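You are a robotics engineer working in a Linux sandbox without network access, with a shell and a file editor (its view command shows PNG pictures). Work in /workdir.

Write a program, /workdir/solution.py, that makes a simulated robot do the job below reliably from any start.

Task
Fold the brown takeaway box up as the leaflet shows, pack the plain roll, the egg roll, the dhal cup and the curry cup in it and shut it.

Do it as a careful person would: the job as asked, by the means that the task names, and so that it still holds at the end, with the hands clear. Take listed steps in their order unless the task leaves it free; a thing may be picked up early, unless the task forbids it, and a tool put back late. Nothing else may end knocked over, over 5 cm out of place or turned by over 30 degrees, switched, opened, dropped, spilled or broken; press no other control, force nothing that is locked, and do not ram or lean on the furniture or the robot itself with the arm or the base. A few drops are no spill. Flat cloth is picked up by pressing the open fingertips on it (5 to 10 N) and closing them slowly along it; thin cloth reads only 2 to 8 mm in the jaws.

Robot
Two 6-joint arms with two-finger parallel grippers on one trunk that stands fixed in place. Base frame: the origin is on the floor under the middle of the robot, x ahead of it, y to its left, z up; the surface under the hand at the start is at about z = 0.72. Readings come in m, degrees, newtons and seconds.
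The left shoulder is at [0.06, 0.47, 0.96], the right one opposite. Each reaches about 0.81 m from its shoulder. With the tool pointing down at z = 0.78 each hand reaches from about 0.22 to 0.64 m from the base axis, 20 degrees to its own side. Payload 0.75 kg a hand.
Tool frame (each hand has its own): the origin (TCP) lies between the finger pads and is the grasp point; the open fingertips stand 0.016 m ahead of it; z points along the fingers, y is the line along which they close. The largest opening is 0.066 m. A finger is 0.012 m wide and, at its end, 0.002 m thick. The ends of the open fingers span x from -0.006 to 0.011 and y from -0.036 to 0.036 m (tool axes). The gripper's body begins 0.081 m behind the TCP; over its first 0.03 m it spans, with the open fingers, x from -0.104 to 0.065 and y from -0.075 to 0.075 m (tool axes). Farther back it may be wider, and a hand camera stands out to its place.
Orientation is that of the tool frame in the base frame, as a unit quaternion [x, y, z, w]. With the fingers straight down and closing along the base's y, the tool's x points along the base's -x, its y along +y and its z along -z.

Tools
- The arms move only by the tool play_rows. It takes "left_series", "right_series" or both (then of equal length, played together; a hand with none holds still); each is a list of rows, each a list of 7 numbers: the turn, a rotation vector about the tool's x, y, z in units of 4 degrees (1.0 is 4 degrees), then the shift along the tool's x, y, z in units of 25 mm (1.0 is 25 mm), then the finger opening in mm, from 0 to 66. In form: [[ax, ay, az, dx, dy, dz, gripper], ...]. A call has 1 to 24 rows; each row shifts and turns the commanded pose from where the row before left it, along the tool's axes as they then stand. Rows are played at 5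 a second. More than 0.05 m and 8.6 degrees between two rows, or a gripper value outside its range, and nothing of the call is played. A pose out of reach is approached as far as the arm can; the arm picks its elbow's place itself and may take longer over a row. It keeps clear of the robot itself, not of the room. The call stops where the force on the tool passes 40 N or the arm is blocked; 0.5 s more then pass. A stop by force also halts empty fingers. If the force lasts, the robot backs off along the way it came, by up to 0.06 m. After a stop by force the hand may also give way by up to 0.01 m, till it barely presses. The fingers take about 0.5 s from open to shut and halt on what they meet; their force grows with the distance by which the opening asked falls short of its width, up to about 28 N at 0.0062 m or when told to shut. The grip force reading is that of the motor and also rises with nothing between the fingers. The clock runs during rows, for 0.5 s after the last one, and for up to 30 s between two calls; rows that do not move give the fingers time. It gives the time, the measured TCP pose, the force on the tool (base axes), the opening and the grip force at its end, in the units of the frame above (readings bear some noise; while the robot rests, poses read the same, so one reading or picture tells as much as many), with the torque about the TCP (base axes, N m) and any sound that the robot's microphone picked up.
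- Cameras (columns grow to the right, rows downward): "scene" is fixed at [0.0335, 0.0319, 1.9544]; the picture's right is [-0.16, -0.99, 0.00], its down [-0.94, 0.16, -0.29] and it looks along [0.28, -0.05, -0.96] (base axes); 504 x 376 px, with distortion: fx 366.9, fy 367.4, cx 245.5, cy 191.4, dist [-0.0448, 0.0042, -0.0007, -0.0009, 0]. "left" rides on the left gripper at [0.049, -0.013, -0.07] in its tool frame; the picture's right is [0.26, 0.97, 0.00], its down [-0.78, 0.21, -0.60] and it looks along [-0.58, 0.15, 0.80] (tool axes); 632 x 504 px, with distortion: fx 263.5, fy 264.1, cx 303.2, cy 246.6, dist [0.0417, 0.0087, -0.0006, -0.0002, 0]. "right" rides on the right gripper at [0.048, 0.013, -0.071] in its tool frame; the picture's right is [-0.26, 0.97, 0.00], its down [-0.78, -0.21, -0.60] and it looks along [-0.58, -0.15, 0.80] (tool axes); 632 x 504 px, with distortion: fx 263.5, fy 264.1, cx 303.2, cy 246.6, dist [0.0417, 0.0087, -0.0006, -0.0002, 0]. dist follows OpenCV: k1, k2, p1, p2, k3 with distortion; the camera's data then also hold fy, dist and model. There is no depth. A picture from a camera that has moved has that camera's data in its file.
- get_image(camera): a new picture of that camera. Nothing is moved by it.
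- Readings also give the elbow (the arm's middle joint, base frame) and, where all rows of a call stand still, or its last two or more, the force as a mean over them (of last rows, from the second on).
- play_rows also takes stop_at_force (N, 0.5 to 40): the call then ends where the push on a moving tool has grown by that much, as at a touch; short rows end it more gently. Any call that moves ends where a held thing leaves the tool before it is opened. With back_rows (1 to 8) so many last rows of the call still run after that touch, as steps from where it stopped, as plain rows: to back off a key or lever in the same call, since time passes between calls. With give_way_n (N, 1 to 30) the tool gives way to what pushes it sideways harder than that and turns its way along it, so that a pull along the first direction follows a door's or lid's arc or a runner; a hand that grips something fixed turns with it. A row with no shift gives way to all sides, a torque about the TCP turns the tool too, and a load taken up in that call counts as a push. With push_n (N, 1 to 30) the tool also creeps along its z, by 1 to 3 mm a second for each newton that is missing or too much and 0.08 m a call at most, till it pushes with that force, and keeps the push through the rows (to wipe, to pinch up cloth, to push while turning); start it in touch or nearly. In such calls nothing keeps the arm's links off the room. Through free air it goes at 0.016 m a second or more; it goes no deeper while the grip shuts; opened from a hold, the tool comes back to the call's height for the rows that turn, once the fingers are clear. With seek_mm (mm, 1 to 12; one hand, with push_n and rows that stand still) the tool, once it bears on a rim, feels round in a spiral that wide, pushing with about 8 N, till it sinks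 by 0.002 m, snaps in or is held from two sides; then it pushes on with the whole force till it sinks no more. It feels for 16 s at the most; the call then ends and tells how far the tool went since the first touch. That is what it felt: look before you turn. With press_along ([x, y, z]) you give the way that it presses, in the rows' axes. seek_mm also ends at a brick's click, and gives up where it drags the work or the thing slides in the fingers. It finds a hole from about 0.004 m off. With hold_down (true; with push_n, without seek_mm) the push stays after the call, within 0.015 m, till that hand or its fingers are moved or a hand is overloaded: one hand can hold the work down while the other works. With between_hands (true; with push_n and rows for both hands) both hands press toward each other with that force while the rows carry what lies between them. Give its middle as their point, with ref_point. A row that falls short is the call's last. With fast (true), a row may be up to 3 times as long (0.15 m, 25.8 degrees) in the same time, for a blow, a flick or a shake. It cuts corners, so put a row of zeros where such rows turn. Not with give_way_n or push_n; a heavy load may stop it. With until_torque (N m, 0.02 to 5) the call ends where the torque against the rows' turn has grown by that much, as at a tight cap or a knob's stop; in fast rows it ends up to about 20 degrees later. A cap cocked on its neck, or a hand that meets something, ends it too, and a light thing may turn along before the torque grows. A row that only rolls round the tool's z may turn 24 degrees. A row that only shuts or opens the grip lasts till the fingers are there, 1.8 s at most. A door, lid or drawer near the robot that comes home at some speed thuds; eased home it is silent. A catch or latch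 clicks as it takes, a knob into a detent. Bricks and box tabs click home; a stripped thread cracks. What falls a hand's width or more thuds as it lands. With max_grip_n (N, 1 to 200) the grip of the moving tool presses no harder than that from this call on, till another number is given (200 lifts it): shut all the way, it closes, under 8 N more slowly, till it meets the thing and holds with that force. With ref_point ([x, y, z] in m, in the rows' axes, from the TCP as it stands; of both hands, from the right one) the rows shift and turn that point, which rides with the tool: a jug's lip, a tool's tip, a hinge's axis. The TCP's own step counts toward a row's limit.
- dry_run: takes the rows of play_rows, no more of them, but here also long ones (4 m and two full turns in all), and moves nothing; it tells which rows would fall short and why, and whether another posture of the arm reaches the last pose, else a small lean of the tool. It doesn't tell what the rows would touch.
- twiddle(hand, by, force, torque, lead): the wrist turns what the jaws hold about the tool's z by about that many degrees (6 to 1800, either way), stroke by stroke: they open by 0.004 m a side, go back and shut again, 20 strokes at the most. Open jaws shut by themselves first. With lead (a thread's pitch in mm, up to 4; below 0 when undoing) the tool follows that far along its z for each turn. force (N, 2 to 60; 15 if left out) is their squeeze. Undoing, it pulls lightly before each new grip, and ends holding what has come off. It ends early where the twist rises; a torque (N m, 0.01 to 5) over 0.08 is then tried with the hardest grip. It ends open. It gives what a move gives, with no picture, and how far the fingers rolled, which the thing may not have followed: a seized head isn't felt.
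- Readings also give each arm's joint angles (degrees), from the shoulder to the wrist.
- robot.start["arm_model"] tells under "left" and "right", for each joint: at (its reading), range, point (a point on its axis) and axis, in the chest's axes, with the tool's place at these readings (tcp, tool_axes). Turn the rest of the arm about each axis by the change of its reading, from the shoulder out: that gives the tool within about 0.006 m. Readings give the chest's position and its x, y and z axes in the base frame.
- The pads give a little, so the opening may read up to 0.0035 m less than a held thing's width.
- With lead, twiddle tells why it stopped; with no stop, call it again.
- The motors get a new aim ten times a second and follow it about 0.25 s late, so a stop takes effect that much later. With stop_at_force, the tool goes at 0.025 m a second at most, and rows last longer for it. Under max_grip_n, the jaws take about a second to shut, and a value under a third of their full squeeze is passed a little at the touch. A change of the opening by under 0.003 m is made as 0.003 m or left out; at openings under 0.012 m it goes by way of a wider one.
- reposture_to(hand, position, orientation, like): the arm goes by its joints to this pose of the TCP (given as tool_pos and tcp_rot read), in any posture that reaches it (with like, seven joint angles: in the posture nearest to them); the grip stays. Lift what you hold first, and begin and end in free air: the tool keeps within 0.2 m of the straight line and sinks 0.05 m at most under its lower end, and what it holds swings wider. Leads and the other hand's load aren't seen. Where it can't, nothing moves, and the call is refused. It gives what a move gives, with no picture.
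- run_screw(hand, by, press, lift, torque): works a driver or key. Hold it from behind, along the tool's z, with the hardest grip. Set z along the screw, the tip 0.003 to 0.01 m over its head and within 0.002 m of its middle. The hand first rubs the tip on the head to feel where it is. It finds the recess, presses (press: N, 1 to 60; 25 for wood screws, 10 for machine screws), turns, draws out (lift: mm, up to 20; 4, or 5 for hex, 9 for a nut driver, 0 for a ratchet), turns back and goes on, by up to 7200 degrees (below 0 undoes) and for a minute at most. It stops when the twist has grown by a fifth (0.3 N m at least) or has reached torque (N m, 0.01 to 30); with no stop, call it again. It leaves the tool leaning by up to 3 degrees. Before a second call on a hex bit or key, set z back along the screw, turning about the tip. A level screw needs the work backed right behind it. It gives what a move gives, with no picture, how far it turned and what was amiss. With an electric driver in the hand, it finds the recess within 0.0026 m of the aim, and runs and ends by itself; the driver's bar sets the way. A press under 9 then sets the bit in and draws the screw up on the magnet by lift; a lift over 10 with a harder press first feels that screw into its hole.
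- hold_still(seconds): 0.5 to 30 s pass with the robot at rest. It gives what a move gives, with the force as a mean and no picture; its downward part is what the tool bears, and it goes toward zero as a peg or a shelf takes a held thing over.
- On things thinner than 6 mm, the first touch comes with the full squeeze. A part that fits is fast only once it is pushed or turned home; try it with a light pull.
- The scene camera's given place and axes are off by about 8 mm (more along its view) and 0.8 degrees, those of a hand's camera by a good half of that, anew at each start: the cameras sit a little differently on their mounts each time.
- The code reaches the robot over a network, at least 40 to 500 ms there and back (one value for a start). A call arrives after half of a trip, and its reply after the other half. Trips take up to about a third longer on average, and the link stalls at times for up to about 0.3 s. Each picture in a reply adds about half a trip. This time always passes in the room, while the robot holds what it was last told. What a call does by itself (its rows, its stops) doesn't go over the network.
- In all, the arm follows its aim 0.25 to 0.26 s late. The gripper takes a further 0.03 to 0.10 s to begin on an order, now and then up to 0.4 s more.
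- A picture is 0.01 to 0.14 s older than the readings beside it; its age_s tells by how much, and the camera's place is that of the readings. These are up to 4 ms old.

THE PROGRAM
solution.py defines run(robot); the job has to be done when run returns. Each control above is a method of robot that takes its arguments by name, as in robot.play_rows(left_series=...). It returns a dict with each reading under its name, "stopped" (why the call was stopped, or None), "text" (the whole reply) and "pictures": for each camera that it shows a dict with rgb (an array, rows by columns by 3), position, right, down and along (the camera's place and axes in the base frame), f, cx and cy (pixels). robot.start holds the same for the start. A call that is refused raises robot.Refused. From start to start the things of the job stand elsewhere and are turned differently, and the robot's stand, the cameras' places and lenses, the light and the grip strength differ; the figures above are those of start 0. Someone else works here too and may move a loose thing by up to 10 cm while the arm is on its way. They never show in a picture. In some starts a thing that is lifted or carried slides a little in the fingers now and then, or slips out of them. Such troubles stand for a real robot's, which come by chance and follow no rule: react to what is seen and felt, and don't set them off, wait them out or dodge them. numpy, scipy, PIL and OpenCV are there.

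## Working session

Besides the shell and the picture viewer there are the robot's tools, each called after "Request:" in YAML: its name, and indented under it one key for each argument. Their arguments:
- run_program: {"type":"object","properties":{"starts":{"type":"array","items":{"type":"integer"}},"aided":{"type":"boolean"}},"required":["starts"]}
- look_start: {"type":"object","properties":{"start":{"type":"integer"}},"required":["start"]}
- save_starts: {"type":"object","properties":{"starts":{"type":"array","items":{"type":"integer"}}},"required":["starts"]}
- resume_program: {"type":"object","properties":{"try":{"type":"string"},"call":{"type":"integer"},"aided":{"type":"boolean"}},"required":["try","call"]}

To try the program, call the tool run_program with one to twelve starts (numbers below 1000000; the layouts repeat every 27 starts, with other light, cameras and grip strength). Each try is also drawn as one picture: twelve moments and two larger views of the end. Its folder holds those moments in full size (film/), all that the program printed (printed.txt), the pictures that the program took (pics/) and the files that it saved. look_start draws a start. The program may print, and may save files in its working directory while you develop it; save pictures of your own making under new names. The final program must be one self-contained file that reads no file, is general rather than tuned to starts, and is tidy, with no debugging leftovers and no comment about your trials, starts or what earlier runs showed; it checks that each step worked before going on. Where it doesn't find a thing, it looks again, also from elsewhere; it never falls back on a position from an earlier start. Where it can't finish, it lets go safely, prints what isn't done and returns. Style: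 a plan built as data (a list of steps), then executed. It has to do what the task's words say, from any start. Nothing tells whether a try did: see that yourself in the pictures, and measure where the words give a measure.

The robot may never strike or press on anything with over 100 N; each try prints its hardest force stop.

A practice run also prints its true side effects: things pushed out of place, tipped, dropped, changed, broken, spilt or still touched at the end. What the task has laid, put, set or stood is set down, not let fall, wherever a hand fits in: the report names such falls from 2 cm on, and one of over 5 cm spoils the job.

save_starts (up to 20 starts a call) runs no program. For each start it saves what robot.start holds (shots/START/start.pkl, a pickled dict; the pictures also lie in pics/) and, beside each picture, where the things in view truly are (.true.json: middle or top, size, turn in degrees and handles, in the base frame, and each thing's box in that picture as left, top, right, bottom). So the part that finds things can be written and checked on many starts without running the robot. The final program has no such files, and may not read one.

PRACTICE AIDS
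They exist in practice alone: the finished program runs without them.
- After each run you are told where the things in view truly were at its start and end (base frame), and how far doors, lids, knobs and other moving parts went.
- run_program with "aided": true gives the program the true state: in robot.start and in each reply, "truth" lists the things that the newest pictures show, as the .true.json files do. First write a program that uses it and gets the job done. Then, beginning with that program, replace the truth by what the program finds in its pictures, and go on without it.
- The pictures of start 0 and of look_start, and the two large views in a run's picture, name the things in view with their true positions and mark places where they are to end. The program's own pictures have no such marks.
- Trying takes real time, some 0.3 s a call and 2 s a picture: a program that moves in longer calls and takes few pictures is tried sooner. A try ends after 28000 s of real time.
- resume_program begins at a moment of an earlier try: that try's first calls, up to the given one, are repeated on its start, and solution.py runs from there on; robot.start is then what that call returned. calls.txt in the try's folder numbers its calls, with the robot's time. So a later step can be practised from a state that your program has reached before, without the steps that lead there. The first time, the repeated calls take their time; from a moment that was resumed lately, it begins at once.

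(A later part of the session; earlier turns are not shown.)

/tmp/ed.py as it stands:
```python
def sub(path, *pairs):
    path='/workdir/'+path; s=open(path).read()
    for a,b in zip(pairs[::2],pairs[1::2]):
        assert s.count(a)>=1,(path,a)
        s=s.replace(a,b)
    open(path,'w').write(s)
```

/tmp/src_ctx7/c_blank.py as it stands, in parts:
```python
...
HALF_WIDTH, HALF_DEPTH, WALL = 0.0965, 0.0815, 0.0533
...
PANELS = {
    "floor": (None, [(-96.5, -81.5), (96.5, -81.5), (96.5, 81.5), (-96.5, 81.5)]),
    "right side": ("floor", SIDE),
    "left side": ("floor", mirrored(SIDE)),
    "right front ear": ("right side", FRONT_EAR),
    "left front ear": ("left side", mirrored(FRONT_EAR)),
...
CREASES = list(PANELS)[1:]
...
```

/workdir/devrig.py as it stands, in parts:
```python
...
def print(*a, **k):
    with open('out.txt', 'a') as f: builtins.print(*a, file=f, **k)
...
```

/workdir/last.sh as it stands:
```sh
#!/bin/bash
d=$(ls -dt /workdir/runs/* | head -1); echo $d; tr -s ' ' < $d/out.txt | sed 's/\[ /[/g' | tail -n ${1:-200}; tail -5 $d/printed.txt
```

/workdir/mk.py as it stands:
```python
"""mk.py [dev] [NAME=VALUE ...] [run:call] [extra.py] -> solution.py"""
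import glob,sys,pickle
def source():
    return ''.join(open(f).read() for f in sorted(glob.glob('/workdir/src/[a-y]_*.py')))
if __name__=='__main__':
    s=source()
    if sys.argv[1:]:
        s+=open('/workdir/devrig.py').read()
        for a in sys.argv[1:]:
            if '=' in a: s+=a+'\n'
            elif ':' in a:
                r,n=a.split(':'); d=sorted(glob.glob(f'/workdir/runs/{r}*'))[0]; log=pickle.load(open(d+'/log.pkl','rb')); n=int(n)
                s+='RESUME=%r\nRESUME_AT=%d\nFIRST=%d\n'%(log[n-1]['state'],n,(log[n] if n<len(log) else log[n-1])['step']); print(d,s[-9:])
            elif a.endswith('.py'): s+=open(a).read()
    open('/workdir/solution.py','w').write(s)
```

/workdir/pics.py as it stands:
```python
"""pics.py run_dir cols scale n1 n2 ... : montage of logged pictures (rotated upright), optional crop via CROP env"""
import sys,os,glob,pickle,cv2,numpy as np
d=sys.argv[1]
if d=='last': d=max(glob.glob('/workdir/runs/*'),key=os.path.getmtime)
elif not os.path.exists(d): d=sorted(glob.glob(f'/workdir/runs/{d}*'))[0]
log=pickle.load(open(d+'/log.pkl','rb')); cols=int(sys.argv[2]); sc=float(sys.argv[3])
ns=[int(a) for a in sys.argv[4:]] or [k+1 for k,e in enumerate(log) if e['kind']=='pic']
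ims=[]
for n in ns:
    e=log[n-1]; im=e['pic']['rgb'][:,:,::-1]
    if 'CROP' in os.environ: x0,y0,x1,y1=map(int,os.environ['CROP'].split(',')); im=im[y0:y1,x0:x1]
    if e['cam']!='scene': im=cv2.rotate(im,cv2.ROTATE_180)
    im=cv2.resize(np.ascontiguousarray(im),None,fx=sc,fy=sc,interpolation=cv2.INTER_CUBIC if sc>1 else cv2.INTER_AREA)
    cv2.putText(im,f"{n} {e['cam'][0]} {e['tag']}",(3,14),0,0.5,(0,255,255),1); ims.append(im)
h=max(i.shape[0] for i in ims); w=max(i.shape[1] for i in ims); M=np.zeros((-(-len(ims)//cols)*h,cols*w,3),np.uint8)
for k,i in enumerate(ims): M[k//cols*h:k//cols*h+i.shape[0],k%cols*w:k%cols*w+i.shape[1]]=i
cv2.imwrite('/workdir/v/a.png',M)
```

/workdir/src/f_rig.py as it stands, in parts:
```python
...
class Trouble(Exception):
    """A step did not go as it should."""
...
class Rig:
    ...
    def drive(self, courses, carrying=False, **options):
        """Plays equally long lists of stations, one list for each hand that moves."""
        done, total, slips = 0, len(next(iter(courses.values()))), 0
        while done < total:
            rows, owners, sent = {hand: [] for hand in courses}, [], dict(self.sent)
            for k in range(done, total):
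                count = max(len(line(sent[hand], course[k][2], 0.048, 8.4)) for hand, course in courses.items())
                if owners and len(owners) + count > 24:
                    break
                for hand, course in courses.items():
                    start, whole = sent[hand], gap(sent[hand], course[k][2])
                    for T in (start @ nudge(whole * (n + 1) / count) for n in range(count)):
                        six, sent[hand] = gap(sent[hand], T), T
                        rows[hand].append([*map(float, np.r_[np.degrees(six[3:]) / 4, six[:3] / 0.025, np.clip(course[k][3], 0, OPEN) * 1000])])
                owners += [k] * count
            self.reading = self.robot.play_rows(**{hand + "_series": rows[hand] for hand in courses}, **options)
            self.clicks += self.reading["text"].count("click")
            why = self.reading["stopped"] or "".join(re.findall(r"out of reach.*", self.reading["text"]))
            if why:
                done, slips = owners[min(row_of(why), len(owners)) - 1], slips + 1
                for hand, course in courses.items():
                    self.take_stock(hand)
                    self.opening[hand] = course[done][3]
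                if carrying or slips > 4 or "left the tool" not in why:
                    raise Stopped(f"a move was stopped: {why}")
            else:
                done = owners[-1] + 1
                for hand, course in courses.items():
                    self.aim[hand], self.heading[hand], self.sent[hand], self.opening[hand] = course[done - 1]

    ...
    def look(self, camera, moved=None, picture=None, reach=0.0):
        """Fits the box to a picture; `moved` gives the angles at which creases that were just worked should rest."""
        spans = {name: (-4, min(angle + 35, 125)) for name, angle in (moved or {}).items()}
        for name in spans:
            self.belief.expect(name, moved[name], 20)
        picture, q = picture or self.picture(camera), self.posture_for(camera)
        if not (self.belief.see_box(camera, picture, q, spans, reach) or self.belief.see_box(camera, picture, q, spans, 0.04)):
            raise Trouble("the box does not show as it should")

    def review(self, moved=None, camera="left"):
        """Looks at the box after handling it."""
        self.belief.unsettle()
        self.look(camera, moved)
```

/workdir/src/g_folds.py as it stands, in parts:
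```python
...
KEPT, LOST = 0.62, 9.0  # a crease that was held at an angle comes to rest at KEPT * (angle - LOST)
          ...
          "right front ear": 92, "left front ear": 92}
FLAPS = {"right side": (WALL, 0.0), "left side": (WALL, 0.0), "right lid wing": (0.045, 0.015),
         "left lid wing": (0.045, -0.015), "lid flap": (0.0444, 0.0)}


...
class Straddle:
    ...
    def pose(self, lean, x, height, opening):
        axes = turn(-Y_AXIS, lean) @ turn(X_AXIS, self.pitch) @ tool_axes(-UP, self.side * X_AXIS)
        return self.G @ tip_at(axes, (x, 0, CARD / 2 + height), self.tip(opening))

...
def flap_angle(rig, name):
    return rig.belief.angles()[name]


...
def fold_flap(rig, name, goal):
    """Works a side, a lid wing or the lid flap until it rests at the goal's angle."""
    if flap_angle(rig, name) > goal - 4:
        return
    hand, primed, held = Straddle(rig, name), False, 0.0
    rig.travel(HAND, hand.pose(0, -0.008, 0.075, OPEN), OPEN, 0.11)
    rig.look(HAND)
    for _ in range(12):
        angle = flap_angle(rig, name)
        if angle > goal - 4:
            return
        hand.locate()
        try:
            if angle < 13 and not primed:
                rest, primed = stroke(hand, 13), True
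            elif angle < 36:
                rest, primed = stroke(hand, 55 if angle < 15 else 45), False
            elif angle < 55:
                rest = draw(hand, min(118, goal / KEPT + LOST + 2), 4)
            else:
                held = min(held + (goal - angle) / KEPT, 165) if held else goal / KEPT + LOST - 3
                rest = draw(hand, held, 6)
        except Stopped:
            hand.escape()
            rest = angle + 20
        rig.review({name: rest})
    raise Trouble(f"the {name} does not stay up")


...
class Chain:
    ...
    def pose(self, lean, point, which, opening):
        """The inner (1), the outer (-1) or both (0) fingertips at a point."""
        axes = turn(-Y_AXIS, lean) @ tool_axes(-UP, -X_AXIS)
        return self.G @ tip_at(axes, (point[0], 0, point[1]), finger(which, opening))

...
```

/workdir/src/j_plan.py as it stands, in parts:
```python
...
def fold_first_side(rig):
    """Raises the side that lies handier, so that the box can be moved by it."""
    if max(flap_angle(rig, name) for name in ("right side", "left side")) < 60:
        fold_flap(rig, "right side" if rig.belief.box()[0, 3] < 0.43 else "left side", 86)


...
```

```bash
cd /workdir; python3 pics.py last 2 0.8 145 148 154 84; cat runs/068_start17/calls.txt | sed -n 146,150p | cut -c1-300
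```

```text
146 330.2 s play_rows
147 333.3 s play_rows
148 333.3 s get_image
149 335.4 s play_rows
150 339.3 s play_rows
```

View /workdir/v/a.png

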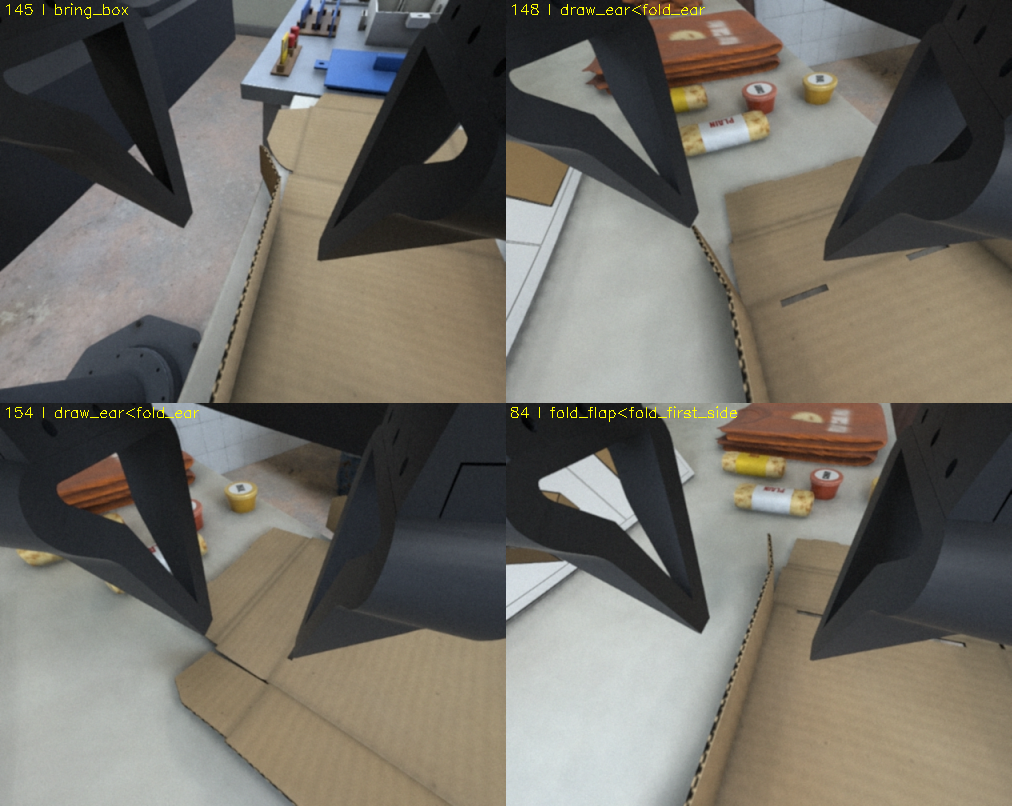

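```bash
cd /workdir; cat ed.py; python3 - <<'E'
from ed import sub
sub('src/g_folds.py',
'''FLAPS = {"right side": (WALL, 0.0), "left side": (WALL, 0.0), "right lid wing": (0.045, 0.015),
         "left lid wing": (0.045, -0.015), "lid flap": (0.0444, 0.0)}
''','''FLAPS = {"right side": (WALL, 0.0), "left side": (WALL, 0.0), "right lid wing": (0.045, 0.015),
         "left lid wing": (0.045, -0.015), "lid flap": (0.0444, 0.0)}  # width, and where along the crease to work
''',
'''                held = min(held + (goal - angle) / KEPT, 165) if held else goal / KEPT + LOST - 3
''','''                held = min(held + (goal - 2 - angle) / KEPT, 165) if held else goal / KEPT + LOST - 3
''',
'''        rig.review({name: rest})
    raise Trouble(f"the {name} does not stay up")''','''        ears = [ear for ear in CREASES if PANELS[ear][0] == name and rest > 70]  # these bend back where they meet the blank
        rig.review({name: rest, **{ear: flap_angle(rig, ear) for ear in ears}})
    raise Trouble(f"the {name} does not stay up")''')
sub('src/f_rig.py','''spans = {name: (-4, min(angle + 35, 125)) for name, angle in (moved or {}).items()}''',
'''spans = {name: (-45 if "ear" in name else -4, min(angle + 35, 125)) for name, angle in (moved or {}).items()}''')
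s=open('src/j_plan.py').read().replace('side", 86)','side", 82)'); open('src/j_plan.py','w').write(s)
E
cat > sm.py <<'E'
"""sm.py [runs...] : compact per-step summary; sm.py run step[-step] : details"""
import sys,glob,os,re
def find(r): return sorted(glob.glob(f'/workdir/runs/{int(r):03d}_*'))[0]
def lines(d): return open(d+'/out.txt').read().split('\n')
a=sys.argv[1:]
if len(a)>=2 and (a[1].startswith('s') or a[1].startswith('c')):
    d=find(a[0]); lo,_,hi=a[1][1:].partition('-'); lo=int(lo); hi=int(hi or lo); step=-1; n=0
    for l in lines(d):
        m=re.match(r'== (\d+)',l)
        if m: step=int(m.group(1))
        m=re.match(r'#(\d+)',l)
        if m: n=int(m.group(1))
        if lo<=(step if a[1][0]=='s' else n)<=hi and not(len(a)>2 and re.search(a[2],l)): print(re.sub(r'stopped in |; the commanded pose.*|\(left hand\)|<fold_flap|<fold_ear|<pack','',l)[:190])
else:
    rs=[]
    for r in a:
        lo,_,hi=r.partition('-'); rs+=range(int(lo),int(hi or lo)+1)
    for r in rs:
        d=find(r); out=[]; L=lines(d)
        for l in L:
            m=re.match(r'== (\d+) .*#(\d+)',l)
            if m: out.append(f'{m.group(1)}@{m.group(2)}')
            elif l.startswith('== end') : out.append('\n   '+l[3:])
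            elif 'BAD' in l: out.append('['+' '.join(l.split()[:5:2])+']')
            elif '>>' in l and 'left the tool' not in l and 'click' not in l: out.append('['+l.split()[0]+l[l.index('>>')+2:][:70]+']')
            elif l and not l.startswith('#'): out.append('\n   '+l[:200]+'\n  ')
        print(os.path.basename(d),' '.join(out))
E
python3 mk.py dev TRIES=1; python3 sm.py 68
```

```text
def sub(path, *pairs):
    path='/workdir/'+path; s=open(path).read()
    for a,b in zip(pairs[::2],pairs[1::2]):
        assert s.count(a)>=1,(path,a)
        s=s.replace(a,b)
    open(path,'w').write(s)
068_start17 0@0 1@23 2@84 3@91 4@91 5@138 6@145 [#154 l BAD] [#154 l BAD] 
   !! <run_path>.Trouble: the box does not show as it should
   
   end (after #154, 433s) RS=23 LS=88 RFE=-4 LFE=-32 RBE=-3 LBE=-32 FW=1 WT=0 IW=-0 BW=-0 lid=-0 RLW=0 LLW=0 LF=0
```

Request:
run_program:
  starts: [17,0,13]
  aided: true

```text
start 17: the program ran to its end; ended at 576 s after 262 calls; force stops 0; side effects: none; picture: runs/069_start17/film.png
truly, at the start (base frame, m): brown takeaway box middle [0.417, 0.207, 0.721], turned -3.0 degrees; plain roll middle [0.489, -0.044, 0.733], turned -88.0 degrees; brown takeaway box inside top [0.417, 0.209, 0.723], turned -3.0 degrees; egg roll middle [0.553, -0.154, 0.733], turned -91.0 degrees; dhal cup middle [0.33, -0.102, 0.734], turned 67.0 degrees; curry cup middle [0.422, -0.109, 0.734], turned -92.0 degrees; brown takeaway box front wall middle [0.413, 0.099, 0.721], turned to -0.0 degrees (shut 90.0, open 0.0); brown takeaway box wall top middle [0.411, 0.069, 0.721], turned to -0.0 degrees (shut 90.0, open 0.0); brown takeaway box left side middle [0.294, 0.213, 0.721], turned to -0.0 degrees (shut 90.0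, open 0.0); brown takeaway box left front ear middle [0.29, 0.105, 0.721], turned to -0.0 degrees (shut 90.0, open 0.0); brown takeaway box inner wall middle [0.41, 0.04, 0.721], turned to -0.0 degrees (shut 90.0, open 0.0); brown takeaway box back wall middle [0.422, 0.316, 0.721], turned to -0.0 degrees (shut 90.0, open 0.0); brown takeaway box right side middle [0.54, 0.202, 0.721], turned to 0.0 degrees (shut 90.0, open 0.0); brown takeaway box right front ear middle [0.536, 0.095, 0.721], turned to -0.0 degrees (shut 90.0, open 0.0); brown takeaway box left back ear middle [0.299, 0.32, 0.721], turned to 0.0 degrees (shut 90.0, open 0.0); brown takeaway box right back ear middle [0.545, 0.31, 0.721], turned to 0.0 degrees (shut 90.0, open 0.0)
truly, at the end (base frame, m): brown takeaway box middle [0.399, 0.258, 0.722], turned -4.0 degrees; plain roll middle [0.489, -0.044, 0.733], turned -88.0 degrees; brown takeaway box inside top [0.399, 0.259, 0.723], turned -4.0 degrees; egg roll middle [0.553, -0.154, 0.733], turned -91.0 degrees; dhal cup middle [0.33, -0.102, 0.734], turned 67.0 degrees; curry cup middle [0.422, -0.109, 0.734], turned -92.0 degrees; brown takeaway box right back ear middle [0.526, 0.357, 0.733], turned to -1.3 degrees (shut 90.0, open 0.0); brown takeaway box back wall middle [0.406, 0.366, 0.722], turned to -0.0 degrees (shut 90.0, open 0.0); brown takeaway box right side middle [0.518, 0.25, 0.734], turned to 27.1 degrees (shut 90.0, open 0.0); brown takeaway box right lid wing middle [0.525, 0.464, 0.722], turned to 0.7 degrees (shut 90.0, open 0.0); brown takeaway box lid middle [0.412, 0.468, 0.721], turned to 0.0 degrees (shut 90.0, open 0.0); brown takeaway box left back ear middle [0.3, 0.372, 0.746], turned to -0.4 degrees (shut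 90.0, open 0.0); brown takeaway box right front ear middle [0.5, 0.17, 0.76], turned to 84.7 degrees (shut 90.0, open 0.0); brown takeaway box left side middle [0.293, 0.265, 0.747], turned to 69.8 degrees (shut 90.0, open 0.0); brown takeaway box front wall middle [0.391, 0.15, 0.722], turned to 0.0 degrees (shut 90.0, open 0.0); brown takeaway box left lid wing middle [0.3, 0.479, 0.722], turned to 0.1 degrees (shut 90.0, open 0.0)
truly, parts that move: brown takeaway box front wall turns from 90 (shut) to 0 (open) degrees: -0 at the start, -0 to 0.8 on the way, 0 at the end; brown takeaway box wall top turns from 90 (shut) to 0 (open) degrees: -0 at the start, -0 to 0.2 on the way, 0.2 at the end; brown takeaway box left side turns from 90 (shut) to 0 (open) degrees: -0 at the start, -0 to 137.8 on the way, 69.8 at the end; brown takeaway box left front ear turns from 90 (shut) to 0 (open) degrees: -0 at the start, -6.5 to 141 on the way, 82.9 at the end; brown takeaway box inner wall turns from 90 (shut) to 0 (open) degrees: -0 at the start, -0 to -0 on the way, -0 at the end; brown takeaway box back wall turns from 90 (shut) to 0 (open) degrees: -0 at the start, -0.5 to 0.4 on the way, -0 at the end; brown takeaway box right side turns from 90 (shut) to 0 (open) degrees: 0 at the start, 0 to 139.4 on the way, 27.1 at the end; brown takeaway box right front ear turns from 90 (shut) to 0 (open) degrees: -0 at the start, -9.8 to 144.5 on the way, 84.7 at the end

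start 0: the program ran to its end; ended at 435 s after 167 calls; force stops 0; side effects: none; picture: runs/069_start0/film.png
truly, at the start (base frame, m): brown takeaway box middle [0.371, 0.312, 0.721], turned 9.0 degrees; plain roll middle [0.619, 0.075, 0.733], turned 6.0 degrees; brown takeaway box inside top [0.371, 0.314, 0.723], turned 9.0 degrees; egg roll middle [0.47, -0.033, 0.733], turned -77.0 degrees; dhal cup middle [0.456, 0.054, 0.734], turned -112.0 degrees; curry cup middle [0.315, 0.034, 0.734], turned -126.0 degrees; brown takeaway box back wall middle [0.354, 0.419, 0.721], turned to -0.0 degrees (shut 90.0, open 0.0); brown takeaway box right back ear middle [0.476, 0.438, 0.721], turned to 0.0 degrees (shut 90.0, open 0.0); brown takeaway box right side middle [0.493, 0.332, 0.721], turned to 0.0 degrees (shut 90.0, open 0.0); brown takeaway box left back ear middle [0.233, 0.399, 0.721], turned to 0.0 degrees (shut 90.0, open 0.0); brown takeaway box left side middle [0.25, 0.293, 0.721], turned to -0.0 degrees (shut 90.0, open 0.0); brown takeaway box lid middle [0.338, 0.521, 0.721], turned to -0.0 degrees (shut 90.0, open 0.0); brown takeaway box front wall middle [0.388, 0.205, 0.721], turned to -0.0 degrees (shut 90.0, open 0.0); brown takeaway box right lid wing middle [0.448, 0.542, 0.721], turned to 0.0 degrees (shut 90.0, open 0.0); brown takeaway box wall top middle [0.393, 0.176, 0.721], turned to -0.0 degrees (shut 90.0, open 0.0); brown takeaway box right front ear middle [0.51, 0.226, 0.721], turned to -0.0 degrees (shut 90.0, open 0.0)
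truly, at the end (base frame, m): brown takeaway box middle [0.444, 0.341, 0.722], turned 9.0 degrees; plain roll middle [0.619, 0.075, 0.733], turned 6.0 degrees; brown takeaway box inside top [0.444, 0.343, 0.723], turned 9.0 degrees; egg roll middle [0.47, -0.033, 0.733], turned -77.0 degrees; dhal cup middle [0.456, 0.054, 0.734], turned -112.0 degrees; curry cup middle [0.315, 0.034, 0.734], turned -126.0 degrees; brown takeaway box left front ear middle [0.38, 0.228, 0.75], turned to 38.3 degrees (shut 90.0, open 0.0); brown takeaway box left side middle [0.346, 0.325, 0.748], turned to 83.1 degrees (shut 90.0, open 0.0); brown takeaway box front wall middle [0.462, 0.234, 0.722], turned to 0.0 degrees (shut 90.0, open 0.0); brown takeaway box wall top middle [0.466, 0.205, 0.722], turned to 1.2 degrees (shut 90.0, open 0.0); brown takeaway box inner wall middle [0.471, 0.176, 0.722], turned to -0.0 degrees (shut 90.0, open 0.0); brown takeaway box right front ear middle [0.531, 0.274, 0.755], turned to 85.8 degrees (shut 90.0, open 0.0); brown takeaway box left back ear middle [0.328, 0.431, 0.748], turned to 0.1 degrees (shut 90.0, open 0.0); brown takeaway box right side middle [0.546, 0.358, 0.747], turned to 74.5 degrees (shut 90.0, open 0.0); brown takeaway box back wall middle [0.427, 0.448, 0.722], turned to -0.0 degrees (shut 90.0, open 0.0); brown takeaway box right back ear middle [0.529, 0.464, 0.747], turned to 0.0 degrees (shut 90.0, open 0.0)
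truly, parts that move: brown takeaway box back wall turns from 90 (shut) to 0 (open) degrees: -0 at the start, -0.1 to 0.1 on the way, -0 at the end; brown takeaway box right back ear turns from 90 (shut) to 0 (open) degrees: 0 at the start, -9.9 to 0 on the way, 0 at the end; brown takeaway box right side turns from 90 (shut) to 0 (open) degrees: 0 at the start, 0 to 139.7 on the way, 74.5 at the end; brown takeaway box left back ear turns from 90 (shut) to 0 (open) degrees: 0 at the start, -12.8 to 0.1 on the way, 0.1 at the end; brown takeaway box left side turns from 90 (shut) to 0 (open) degrees: -0 at the start, -0 to 140.8 on the way, 83.1 at the end; brown takeaway box lid turns from 90 (shut) to 0 (open) degrees: -0 at the start, -0.1 to 0.1 on the way, 0 at the end; brown takeaway box front wall turns from 90 (shut) to 0 (open) degrees: -0 at the start, -0 to 0.7 on the way, 0 at the end; brown takeaway box right lid wing turns from 90 (shut) to 0 (open) degrees: 0 at the start, 0 to 0.1 on the way, 0.1 at the end

start 13: the program ran to its end; ended at 366 s after 155 calls; force stops 2, the hardest at 47 N; side effects: order box left front ear is still touched; picture: runs/069_start13/film.png
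truly, at the start (base frame, m): brown takeaway box middle [0.49, 0.261, 0.721], turned -5.0 degrees; plain roll middle [0.568, 0.015, 0.733], turned -95.0 degrees; brown takeaway box inside top [0.49, 0.262, 0.723], turned -5.0 degrees; egg roll middle [0.619, -0.104, 0.733], turned -90.0 degrees; dhal cup middle [0.407, 0.043, 0.734], turned 21.0 degrees; curry cup middle [0.463, -0.063, 0.734], turned 141.0 degrees; brown takeaway box inner wall middle [0.475, 0.094, 0.721], turned to -0.0 degrees (shut 90.0, open 0.0); brown takeaway box left side middle [0.367, 0.272, 0.721], turned to 0.0 degrees (shut 90.0, open 0.0); brown takeaway box wall top middle [0.477, 0.123, 0.721], turned to -0.0 degrees (shut 90.0, open 0.0); brown takeaway box left front ear middle [0.358, 0.164, 0.721], turned to -0.0 degrees (shut 90.0, open 0.0); brown takeaway box left back ear middle [0.377, 0.379, 0.721], turned to 0.0 degrees (shut 90.0, open 0.0); folded orange t-shirt middle [0.569, -0.322, 0.749], turned -89.0 degrees; brown takeaway box front wall middle [0.48, 0.153, 0.721], turned to -0.0 degrees (shut 90.0, open 0.0); folded orange t-shirt middle [0.576, -0.319, 0.729], turned -91.0 degrees; brown takeaway box back wall middle [0.499, 0.369, 0.721], turned to -0.0 degrees (shut 90.0, open 0.0); brown takeaway box right front ear middle [0.603, 0.143, 0.721], turned to -0.0 degrees (shut 90.0, open 0.0)
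truly, at the end (base frame, m): brown takeaway box middle [0.445, 0.285, 0.725], turned -5.0 degrees; plain roll middle [0.568, 0.015, 0.733], turned -95.0 degrees; brown takeaway box inside top [0.445, 0.286, 0.726], turned -5.0 degrees; egg roll middle [0.619, -0.104, 0.733], turned -90.0 degrees; dhal cup middle [0.412, 0.037, 0.734], turned 16.0 degrees; curry cup middle [0.463, -0.063, 0.734], turned 141.0 degrees; brown takeaway box left front ear middle [0.339, 0.186, 0.747], turned to -0.3 degrees (shut 90.0, open 0.0); brown takeaway box front wall middle [0.435, 0.177, 0.721], turned to 2.2 degrees (shut 90.0, open 0.0); brown takeaway box wall top middle [0.433, 0.147, 0.722], turned to 1.0 degrees (shut 90.0, open 0.0); brown takeaway box left side middle [0.349, 0.293, 0.751], turned to 89.7 degrees (shut 90.0, open 0.0); brown takeaway box inner wall middle [0.43, 0.118, 0.722], turned to -0.0 degrees (shut 90.0, open 0.0); brown takeaway box right front ear middle [0.515, 0.196, 0.756], turned to 85.5 degrees (shut 90.0, open 0.0); brown takeaway box right side middle [0.55, 0.274, 0.75], turned to 70.1 degrees (shut 90.0, open 0.0); brown takeaway box left back ear middle [0.359, 0.4, 0.755], turned to 0.1 degrees (shut 90.0, open 0.0); brown takeaway box back wall middle [0.455, 0.393, 0.728], turned to -2.5 degrees (shut 90.0, open 0.0); brown takeaway box right back ear middle [0.56, 0.381, 0.754], turned to -0.3 degrees (shut 90.0, open 0.0)
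truly, parts that move: brown takeaway box inner wall turns from 90 (shut) to 0 (open) degrees: -0 at the start, -0 to -0 on the way, -0 at the end; brown takeaway box left side turns from 90 (shut) to 0 (open) degrees: 0 at the start, 0 to 140.1 on the way, 89.7 at the end; brown takeaway box wall top turns from 90 (shut) to 0 (open) degrees: -0 at the start, -0 to 1 on the way, 1 at the end; brown takeaway box left front ear turns from 90 (shut) to 0 (open) degrees: -0 at the start, -11.3 to 0.1 on the way, -0.3 at the end; brown takeaway box left back ear turns from 90 (shut) to 0 (open) degrees: 0 at the start, -11.2 to 0.1 on the way, 0.1 at the end; brown takeaway box front wall turns from 90 (shut) to 0 (open) degrees: -0 at the start, -0 to 2.2 on the way, 2.2 at the end; brown takeaway box back wall turns from 90 (shut) to 0 (open) degrees: -0 at the start, -2.5 to 0.3 on the way, -2.5 at the end; brown takeaway box right front ear turns from 90 (shut) to 0 (open) degrees: -0 at the start, -7 to 144.4 on the way, 85.5 at the end
```

```bash
cd /workdir; python3 sm.py 69-71
```

```text
069_start0 0@0 1@27 2@78 3@85 4@95 5@133 6@133 7@159 [#167 l BAD] [#167 l BAD] 
   !! <run_path>.Trouble: the box does not show as it should
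   
   end (after #167, 502s) RS=74 LS=83 RFE=86 LFE=38 RBE=0 LBE=0 FW=0 WT=1 IW=-0 BW=-0 lid=0 RLW=0 LLW=0 LF=-0Traceback (most recent call last):
  File "/workdir/sm.py", line 19, in <module>
    d=find(r); out=[]; L=lines(d)
  File "/workdir/sm.py", line 3, in find
    def find(r): return sorted(glob.glob(f'/workdir/runs/{int(r):03d}_*'))[0]
                        ~~~~~~~~~~~~~~~~~~~~~~~~~~~~~~~~~~~~~~~~~~~~~~~~~~^^^
IndexError: list index out of range
```

```bash
cd /workdir; python3 - <<'E'
from ed import sub
sub('sm.py','''def find(r): return sorted(glob.glob(f'/workdir/runs/{int(r):03d}_*'))[0]''','''def finds(r):
    r,_,s=r.partition('/'); return sorted(glob.glob(f'/workdir/runs/{int(r):03d}_start{s or "*"}'),key=lambda d:int(d.split('start')[1]))
def find(r): return finds(r)[0]''','''    rs=[]
    for r in a:
        lo,_,hi=r.partition('-'); rs+=range(int(lo),int(hi or lo)+1)
    for r in rs:
        d=find(r); out=[]; L=lines(d)''','''    for d in [d for r in a for d in finds(r)]:
        out=[]; L=lines(d)''',"out.append('\\n   '+l[:200]+'\\n  ')","out.append('\\n   '+l[:200].replace('<run_path>.',''))")
sub('pics.py',"elif not os.path.exists(d): d=sorted(glob.glob(f'/workdir/runs/{d}*'))[0]","elif not os.path.exists(d): r,_,s=d.partition('/'); d=sorted(glob.glob(f'/workdir/runs/{int(r):03d}_start{s or chr(42)}'))[0]")
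sub('mk.py',"r,n=a.split(':'); d=sorted(glob.glob(f'/workdir/runs/{r}*'))[0];","r,n=a.split(':'); r,_,st=r.partition('/'); d=sorted(glob.glob(f'/workdir/runs/{int(r):03d}_start{st or chr(42)}'))[0];")
E
python3 sm.py 69; python3 sm.py 69/17 s6-9 'travel'
```

```text
069_start0 0@0 1@27 2@78 3@85 4@95 5@133 6@133 7@159 [#167 l BAD] [#167 l BAD] 
   !! Trouble: the box does not show as it should 
   end (after #167, 502s) RS=74 LS=83 RFE=86 LFE=38 RBE=0 LBE=0 FW=0 WT=1 IW=-0 BW=-0 lid=0 RLW=0 LLW=0 LF=-0
069_start13 0@0 1@27 [#40 stopped in row 14 (left hand): the force on the tool passed its limit] 2@72 3@79 4@118 5@118 6@126 7@152 [#155 stopped in row 6 (left hand): the force on the tool passed its limit ] 
   !! Stopped: a move was stopped: stopped in row 6 (left hand): the force on the tool passed its limit at 47 N (the readings are from after the stop); the commanded pose is now the measured o 
   end (after #155, 444s) RS=70 LS=91 RFE=86 LFE=-0 RBE=-0 LBE=0 FW=2 WT=1 IW=-0 BW=-2 lid=-0 RLW=0 LLW=0 LF=0
069_start17 0@0 1@23 2@103 3@110 4@110 5@149 6@156 7@182 8@206 
   !! Trouble: the right back ear does not stay in 
   end (after #262, 695s) RS=27 LS=70 RFE=85 LFE=83 RBE=-1 LBE=-0 FW=0 WT=0 IW=-0 BW=-0 lid=0 RLW=1 LLW=0 LF=0
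== 6 fold the right front ear in (after #156, 434s)
#159 LOOK l m0.99 at 421,241,0 err 5,-4,-0.5
#160 draw_ear l 81,-94,3 e-1,1,-2 F-9,7,5 w66.0/0 | box=403,251,-2 RS=65
#161 draw_ear l 51,-80,2 e-4,-1,1 F0,-2,13 w14.5/1 | box=403,254,-4 RFE=73 RS=90
#162 draw_ear | RFE=84
#163 draw_ear l 67,-92,3 e-1,3,1 F-6,7,10 w43.9/2 | box=404,256,-3 RFE=44 RS=82
#164 draw_ear l 67,-95,79 e-1,0,-3 F0,1,-3 w43.5/0 |
#165 LOOK l m0.82 at 416,250,-4 err 12,-5,-0.6 RS=89(82) RFE=43(44)
#168 LOOK l m0.64 at 416,250,-4 err 12,-5,-0.6 RS=89(82)
#169 draw_ear l 74,-79,3 e0,2,-2 F-8,5,4 w66.0/0 |
#170 draw_ear l 62,-52,3 e-3,-2,1 F-12,4,23 w12.2/0 | box=405,254,-3 RFE=126 RS=74
#171 draw_ear | RFE=137
#172 draw_ear l 68,-66,3 e5,5,1 F-6,6,9 w43.7/1 | box=407,255,-2 RFE=80
#173 draw_ear l 65,-72,80 e1,-1,-2 F0,0,-3 w43.5/0 |
#174 LOOK l m0.96 at 412,250,-2 err 5,-5,-0.5 RS=74(74) RFE=79(80)
#176 LOOK l m0.97 at 412,250,-3 err 5,-5,-0.5
#177 draw_ear l 74,-68,6 e2,-1,1 F0,0,1 w66.0/0 |
#178 draw_ear l 69,-39,2 e-5,-5,0 F-5,1,19 w12.4/4 | RFE=139 RS=70
#179 draw_ear | box=409,256,-4 RFE=144 RS=72
#180 draw_ear l 68,-51,2 e1,2,0 F-9,6,9 w42.6/1 | box=410,259,-3 RFE=99
#181 draw_ear l 66,-53,82 e-1,0,0 F0,0,-3 w42.6/0 | RFE=86
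#182 LOOK l m0.97 at 414,256,-4 err 3,-4,-0.5 RS=69(71) RFE=86(86)
== 7 fold the left front ear in (after #182, 505s)
#184 LOOK l m0.88 at 413,256,-3 err 2,-4,-0.4
#185 draw_ear l -84,-95,5 e-2,1,0 F-4,5,2 w65.5/0 |
#186 draw_ear l -55,-75,1 e-1,4,0 F3,-3,-1 w6.2/0 | box=411,265,-2 LFE=86 LS=90
#187 draw_ear | LFE=89
#188 draw_ear l -67,-89,2 e1,6,-1 F0,1,1 w43.2/0 | box=414,261,-3 LFE=48 LS=80
#189 draw_ear l -67,-93,83 e0,1,1 F0,0,-3 w43.2/0 |
#190 LOOK l m0.95 at 420,255,-4 err 6,-5,-0.7 LS=79(80) LFE=48(48)
#192 LOOK l m0.98 at 420,255,-4 err 6,-5,-0.7
#193 draw_ear l -70,-82,7 e3,-2,2 F0,0,2 w66.0/0 | box=413,264,-5 LFE=44 LS=82
#194 draw_ear l -66,-45,2 e-1,4,0 F1,-2,8 w8.3/2 | box=410,268,-5 LFE=120 LS=76
#195 draw_ear | box=409,269,0 LFE=128
#196 draw_ear l -63,-66,2 e1,3,0 F-4,5,7 w42.6/1 | box=411,266,-1 LFE=80 LS=74
#197 draw_ear l -63,-70,84 e1,-1,1 F0,1,-4 w42.3/0 | LFE=74
#198 LOOK l m0.96 at 418,260,-1 err 7,-6,-0.4 LS=73(74) LFE=74(74)
#200 LOOK l m0.98 at 418,260,-1 err 7,-6,-0.3
#201 draw_ear l -72,-68,4 e1,-1,-1 F0,1,2 w66.0/0 |
#202 draw_ear l -75,-31,1 e-1,4,-1 F3,-2,5 w12.2/1 | box=406,270,-1 LFE=139 LS=70
#203 draw_ear |
#204 draw_ear l -68,-52,1 e-1,2,-1 F-3,2,4 w44.6/0 | box=408,267,-1 LFE=100
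#205 draw_ear l -66,-56,84 e0,-2,2 F1,1,-4 w44.4/0 | LFE=84
#206 LOOK l m0.94 at 414,262,-2 err 6,-6,-0.9 LS=69(70) LFE=83(84)
== 8 fold the right back ear in (after #206, 579s)
#208 LOOK l m0.92 at 413,263,-2 err 5,-5,-0.7
#209 draw_ear l 86,95,7 e4,-1,2 F0,0,3 w66.0/0 | box=374,270,724,-2,2 RS=9
#210 draw_ear l 55,77,3 e1,-1,1 F-6,3,18 w12.2/0 | box=376,258,2 RS=16
#211 draw_ear | box=378,260,2 RS=27
#212 draw_ear l 68,88,3 e1,-6,1 F-9,-1,7 w43.2/0 | box=391,274,-2 RS=25
#213 draw_ear l 69,91,86 e1,-4,3 F-2,-1,-3 w43.5/0 | RS=27
#214 LOOK l m0.86 at 399,268,-2 err 8,-6,-0.3 RS=23(27) RBE=0(-2)
#216 LOOK l m0.87 at 398,270,-3 err 7,-4,-0.6
#217 draw_ear l 83,95,6 e1,0,2 F-4,0,4 w65.5/0 | RS=17
#218 draw_ear l 53,79,3 e-1,0,1 F-6,2,18 w5.5/0 | RS=27
#219 draw_ear |
#220 draw_ear l 68,90,4 e0,-5,1 F-7,0,8 w44.4/1 | box=391,270,-3
#221 draw_ear l 70,94,85 e2,-1,3 F-1,0,-3 w43.9/0 |
#222 LOOK l m0.82 at 399,265,-3 err 8,-5,0.3 RS=24(27) RBE=6(-1)
#224 LOOK l m0.86 at 399,265,-3 err 8,-5,0.2
#225 draw_ear l 83,92,7 e2,-1,2 F-5,2,5 w66.0/0 | RS=18
#226 draw_ear l 55,72,2 e0,-3,1 F-5,0,19 w0.0/14 | box=393,272,-2 RS=27
#227 draw_ear |
#228 draw_ear l 67,87,3 e0,-5,1 F-8,-1,6 w45.3/1 | box=392,267,-3
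#229 draw_ear l 68,91,83 e1,-2,0 F0,-1,-4 w45.1/0 |
#230 LOOK l m0.83 at 400,262,-3 err 7,-5,0.3 RS=25(27) RBE=20(-1)
#232 LOOK l m0.81 at 400,262,-3 err 7,-5,0.4 RBE=19(-1)
#233 draw_ear l 78,89,6 e1,-1,1 F-3,0,2 w66.0/0 |
#234 draw_ear l 56,66,2 e-1,2,1 F-7,3,21 w10.8/0 | box=394,268,-2
#235 draw_ear | box=394,270,-2
#236 draw_ear l 67,83,4 e4,-1,2 F-6,1,1 w44.2/0 | box=395,265,-3
#237 draw_ear l 67,84,84 e3,0,1 F0,-1,-4 w44.2/0 |
#238 LOOK l m0.78 at 403,260,-3 err 8,-5,0.1 RS=24(27) RBE=0(-2)
#240 LOOK l m0.90 at 402,261,-3 err 7,-4,0.0 RFE=81(85)
#241 draw_ear l 84,97,7 e2,2,2 F-3,1,4 w66.0/0 | RS=17
#242 draw_ear l 54,80,3 e-1,1,1 F-5,3,17 w8.5/0 | RS=27
#243 draw_ear | box=397,267,-2
#244 draw_ear l 67,90,3 e-1,-5,0 F-7,-1,7 w44.4/1 | box=395,262,-3
#245 draw_ear l 69,95,84 e1,0,2 F0,-2,-3 w44.2/0 |
#246 LOOK l m0.83 at 403,257,-3 err 7,-5,0.2 RS=24(27) RFE=81(85) RBE=16(-1)
#248 LOOK l m0.85 at 403,257,-3 err 7,-5,0.3 RFE=81(85) RBE=12(-1)
#249 draw_ear l 78,91,4 e-1,1,-1 F-6,3,5 w66.0/0 | RBE=-2
#250 draw_ear l 55,69,2 e-1,2,0 F-8,4,20 w9.7/0 | box=398,264,-3
#251 draw_ear |
#252 draw_ear l 66,83,3 e1,-4,1 F-6,0,8 w45.1/0 | box=398,260,-4
#253 draw_ear l 66,85,83 e1,-2,0 F-1,0,-3 w44.9/0 |
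#254 LOOK l m0.83 at 404,255,-4 err 7,-6,0.4 RS=23(27) RFE=81(85) RBE=2(-1)
#256 LOOK l m0.92 at 404,256,-4 err 7,-5,0.2 RFE=77(85)
#257 draw_ear l 81,96,5 e-1,2,0 F-6,0,5 w66.0/0 | RS=18
#258 draw_ear l 52,78,1 e-2,1,0 F-5,4,19 w8.3/0 | RS=27
#259 draw_ear |
#260 draw_ear l 66,90,2 e-2,-4,0 F-6,0,5 w44.6/2 | box=398,257,-4
#261 draw_ear l 66,95,82 e-1,1,0 F-1,0,-3 w44.4/0 |
#262 LOOK l m0.87 at 405,253,-4 err 6,-5,0.2 RS=25(27) RFE=77(85) RBE=16(-1)
!! <run_path>.Trouble: the right back ear does not stay in
== end (after #262, 695s) RS=27 LS=70 RFE=85 LFE=83 RBE=-1 LBE=-0 FW=0 WT=0 IW=-0 BW=-0 lid=0 RLW=1 LLW=0 LF=0
```

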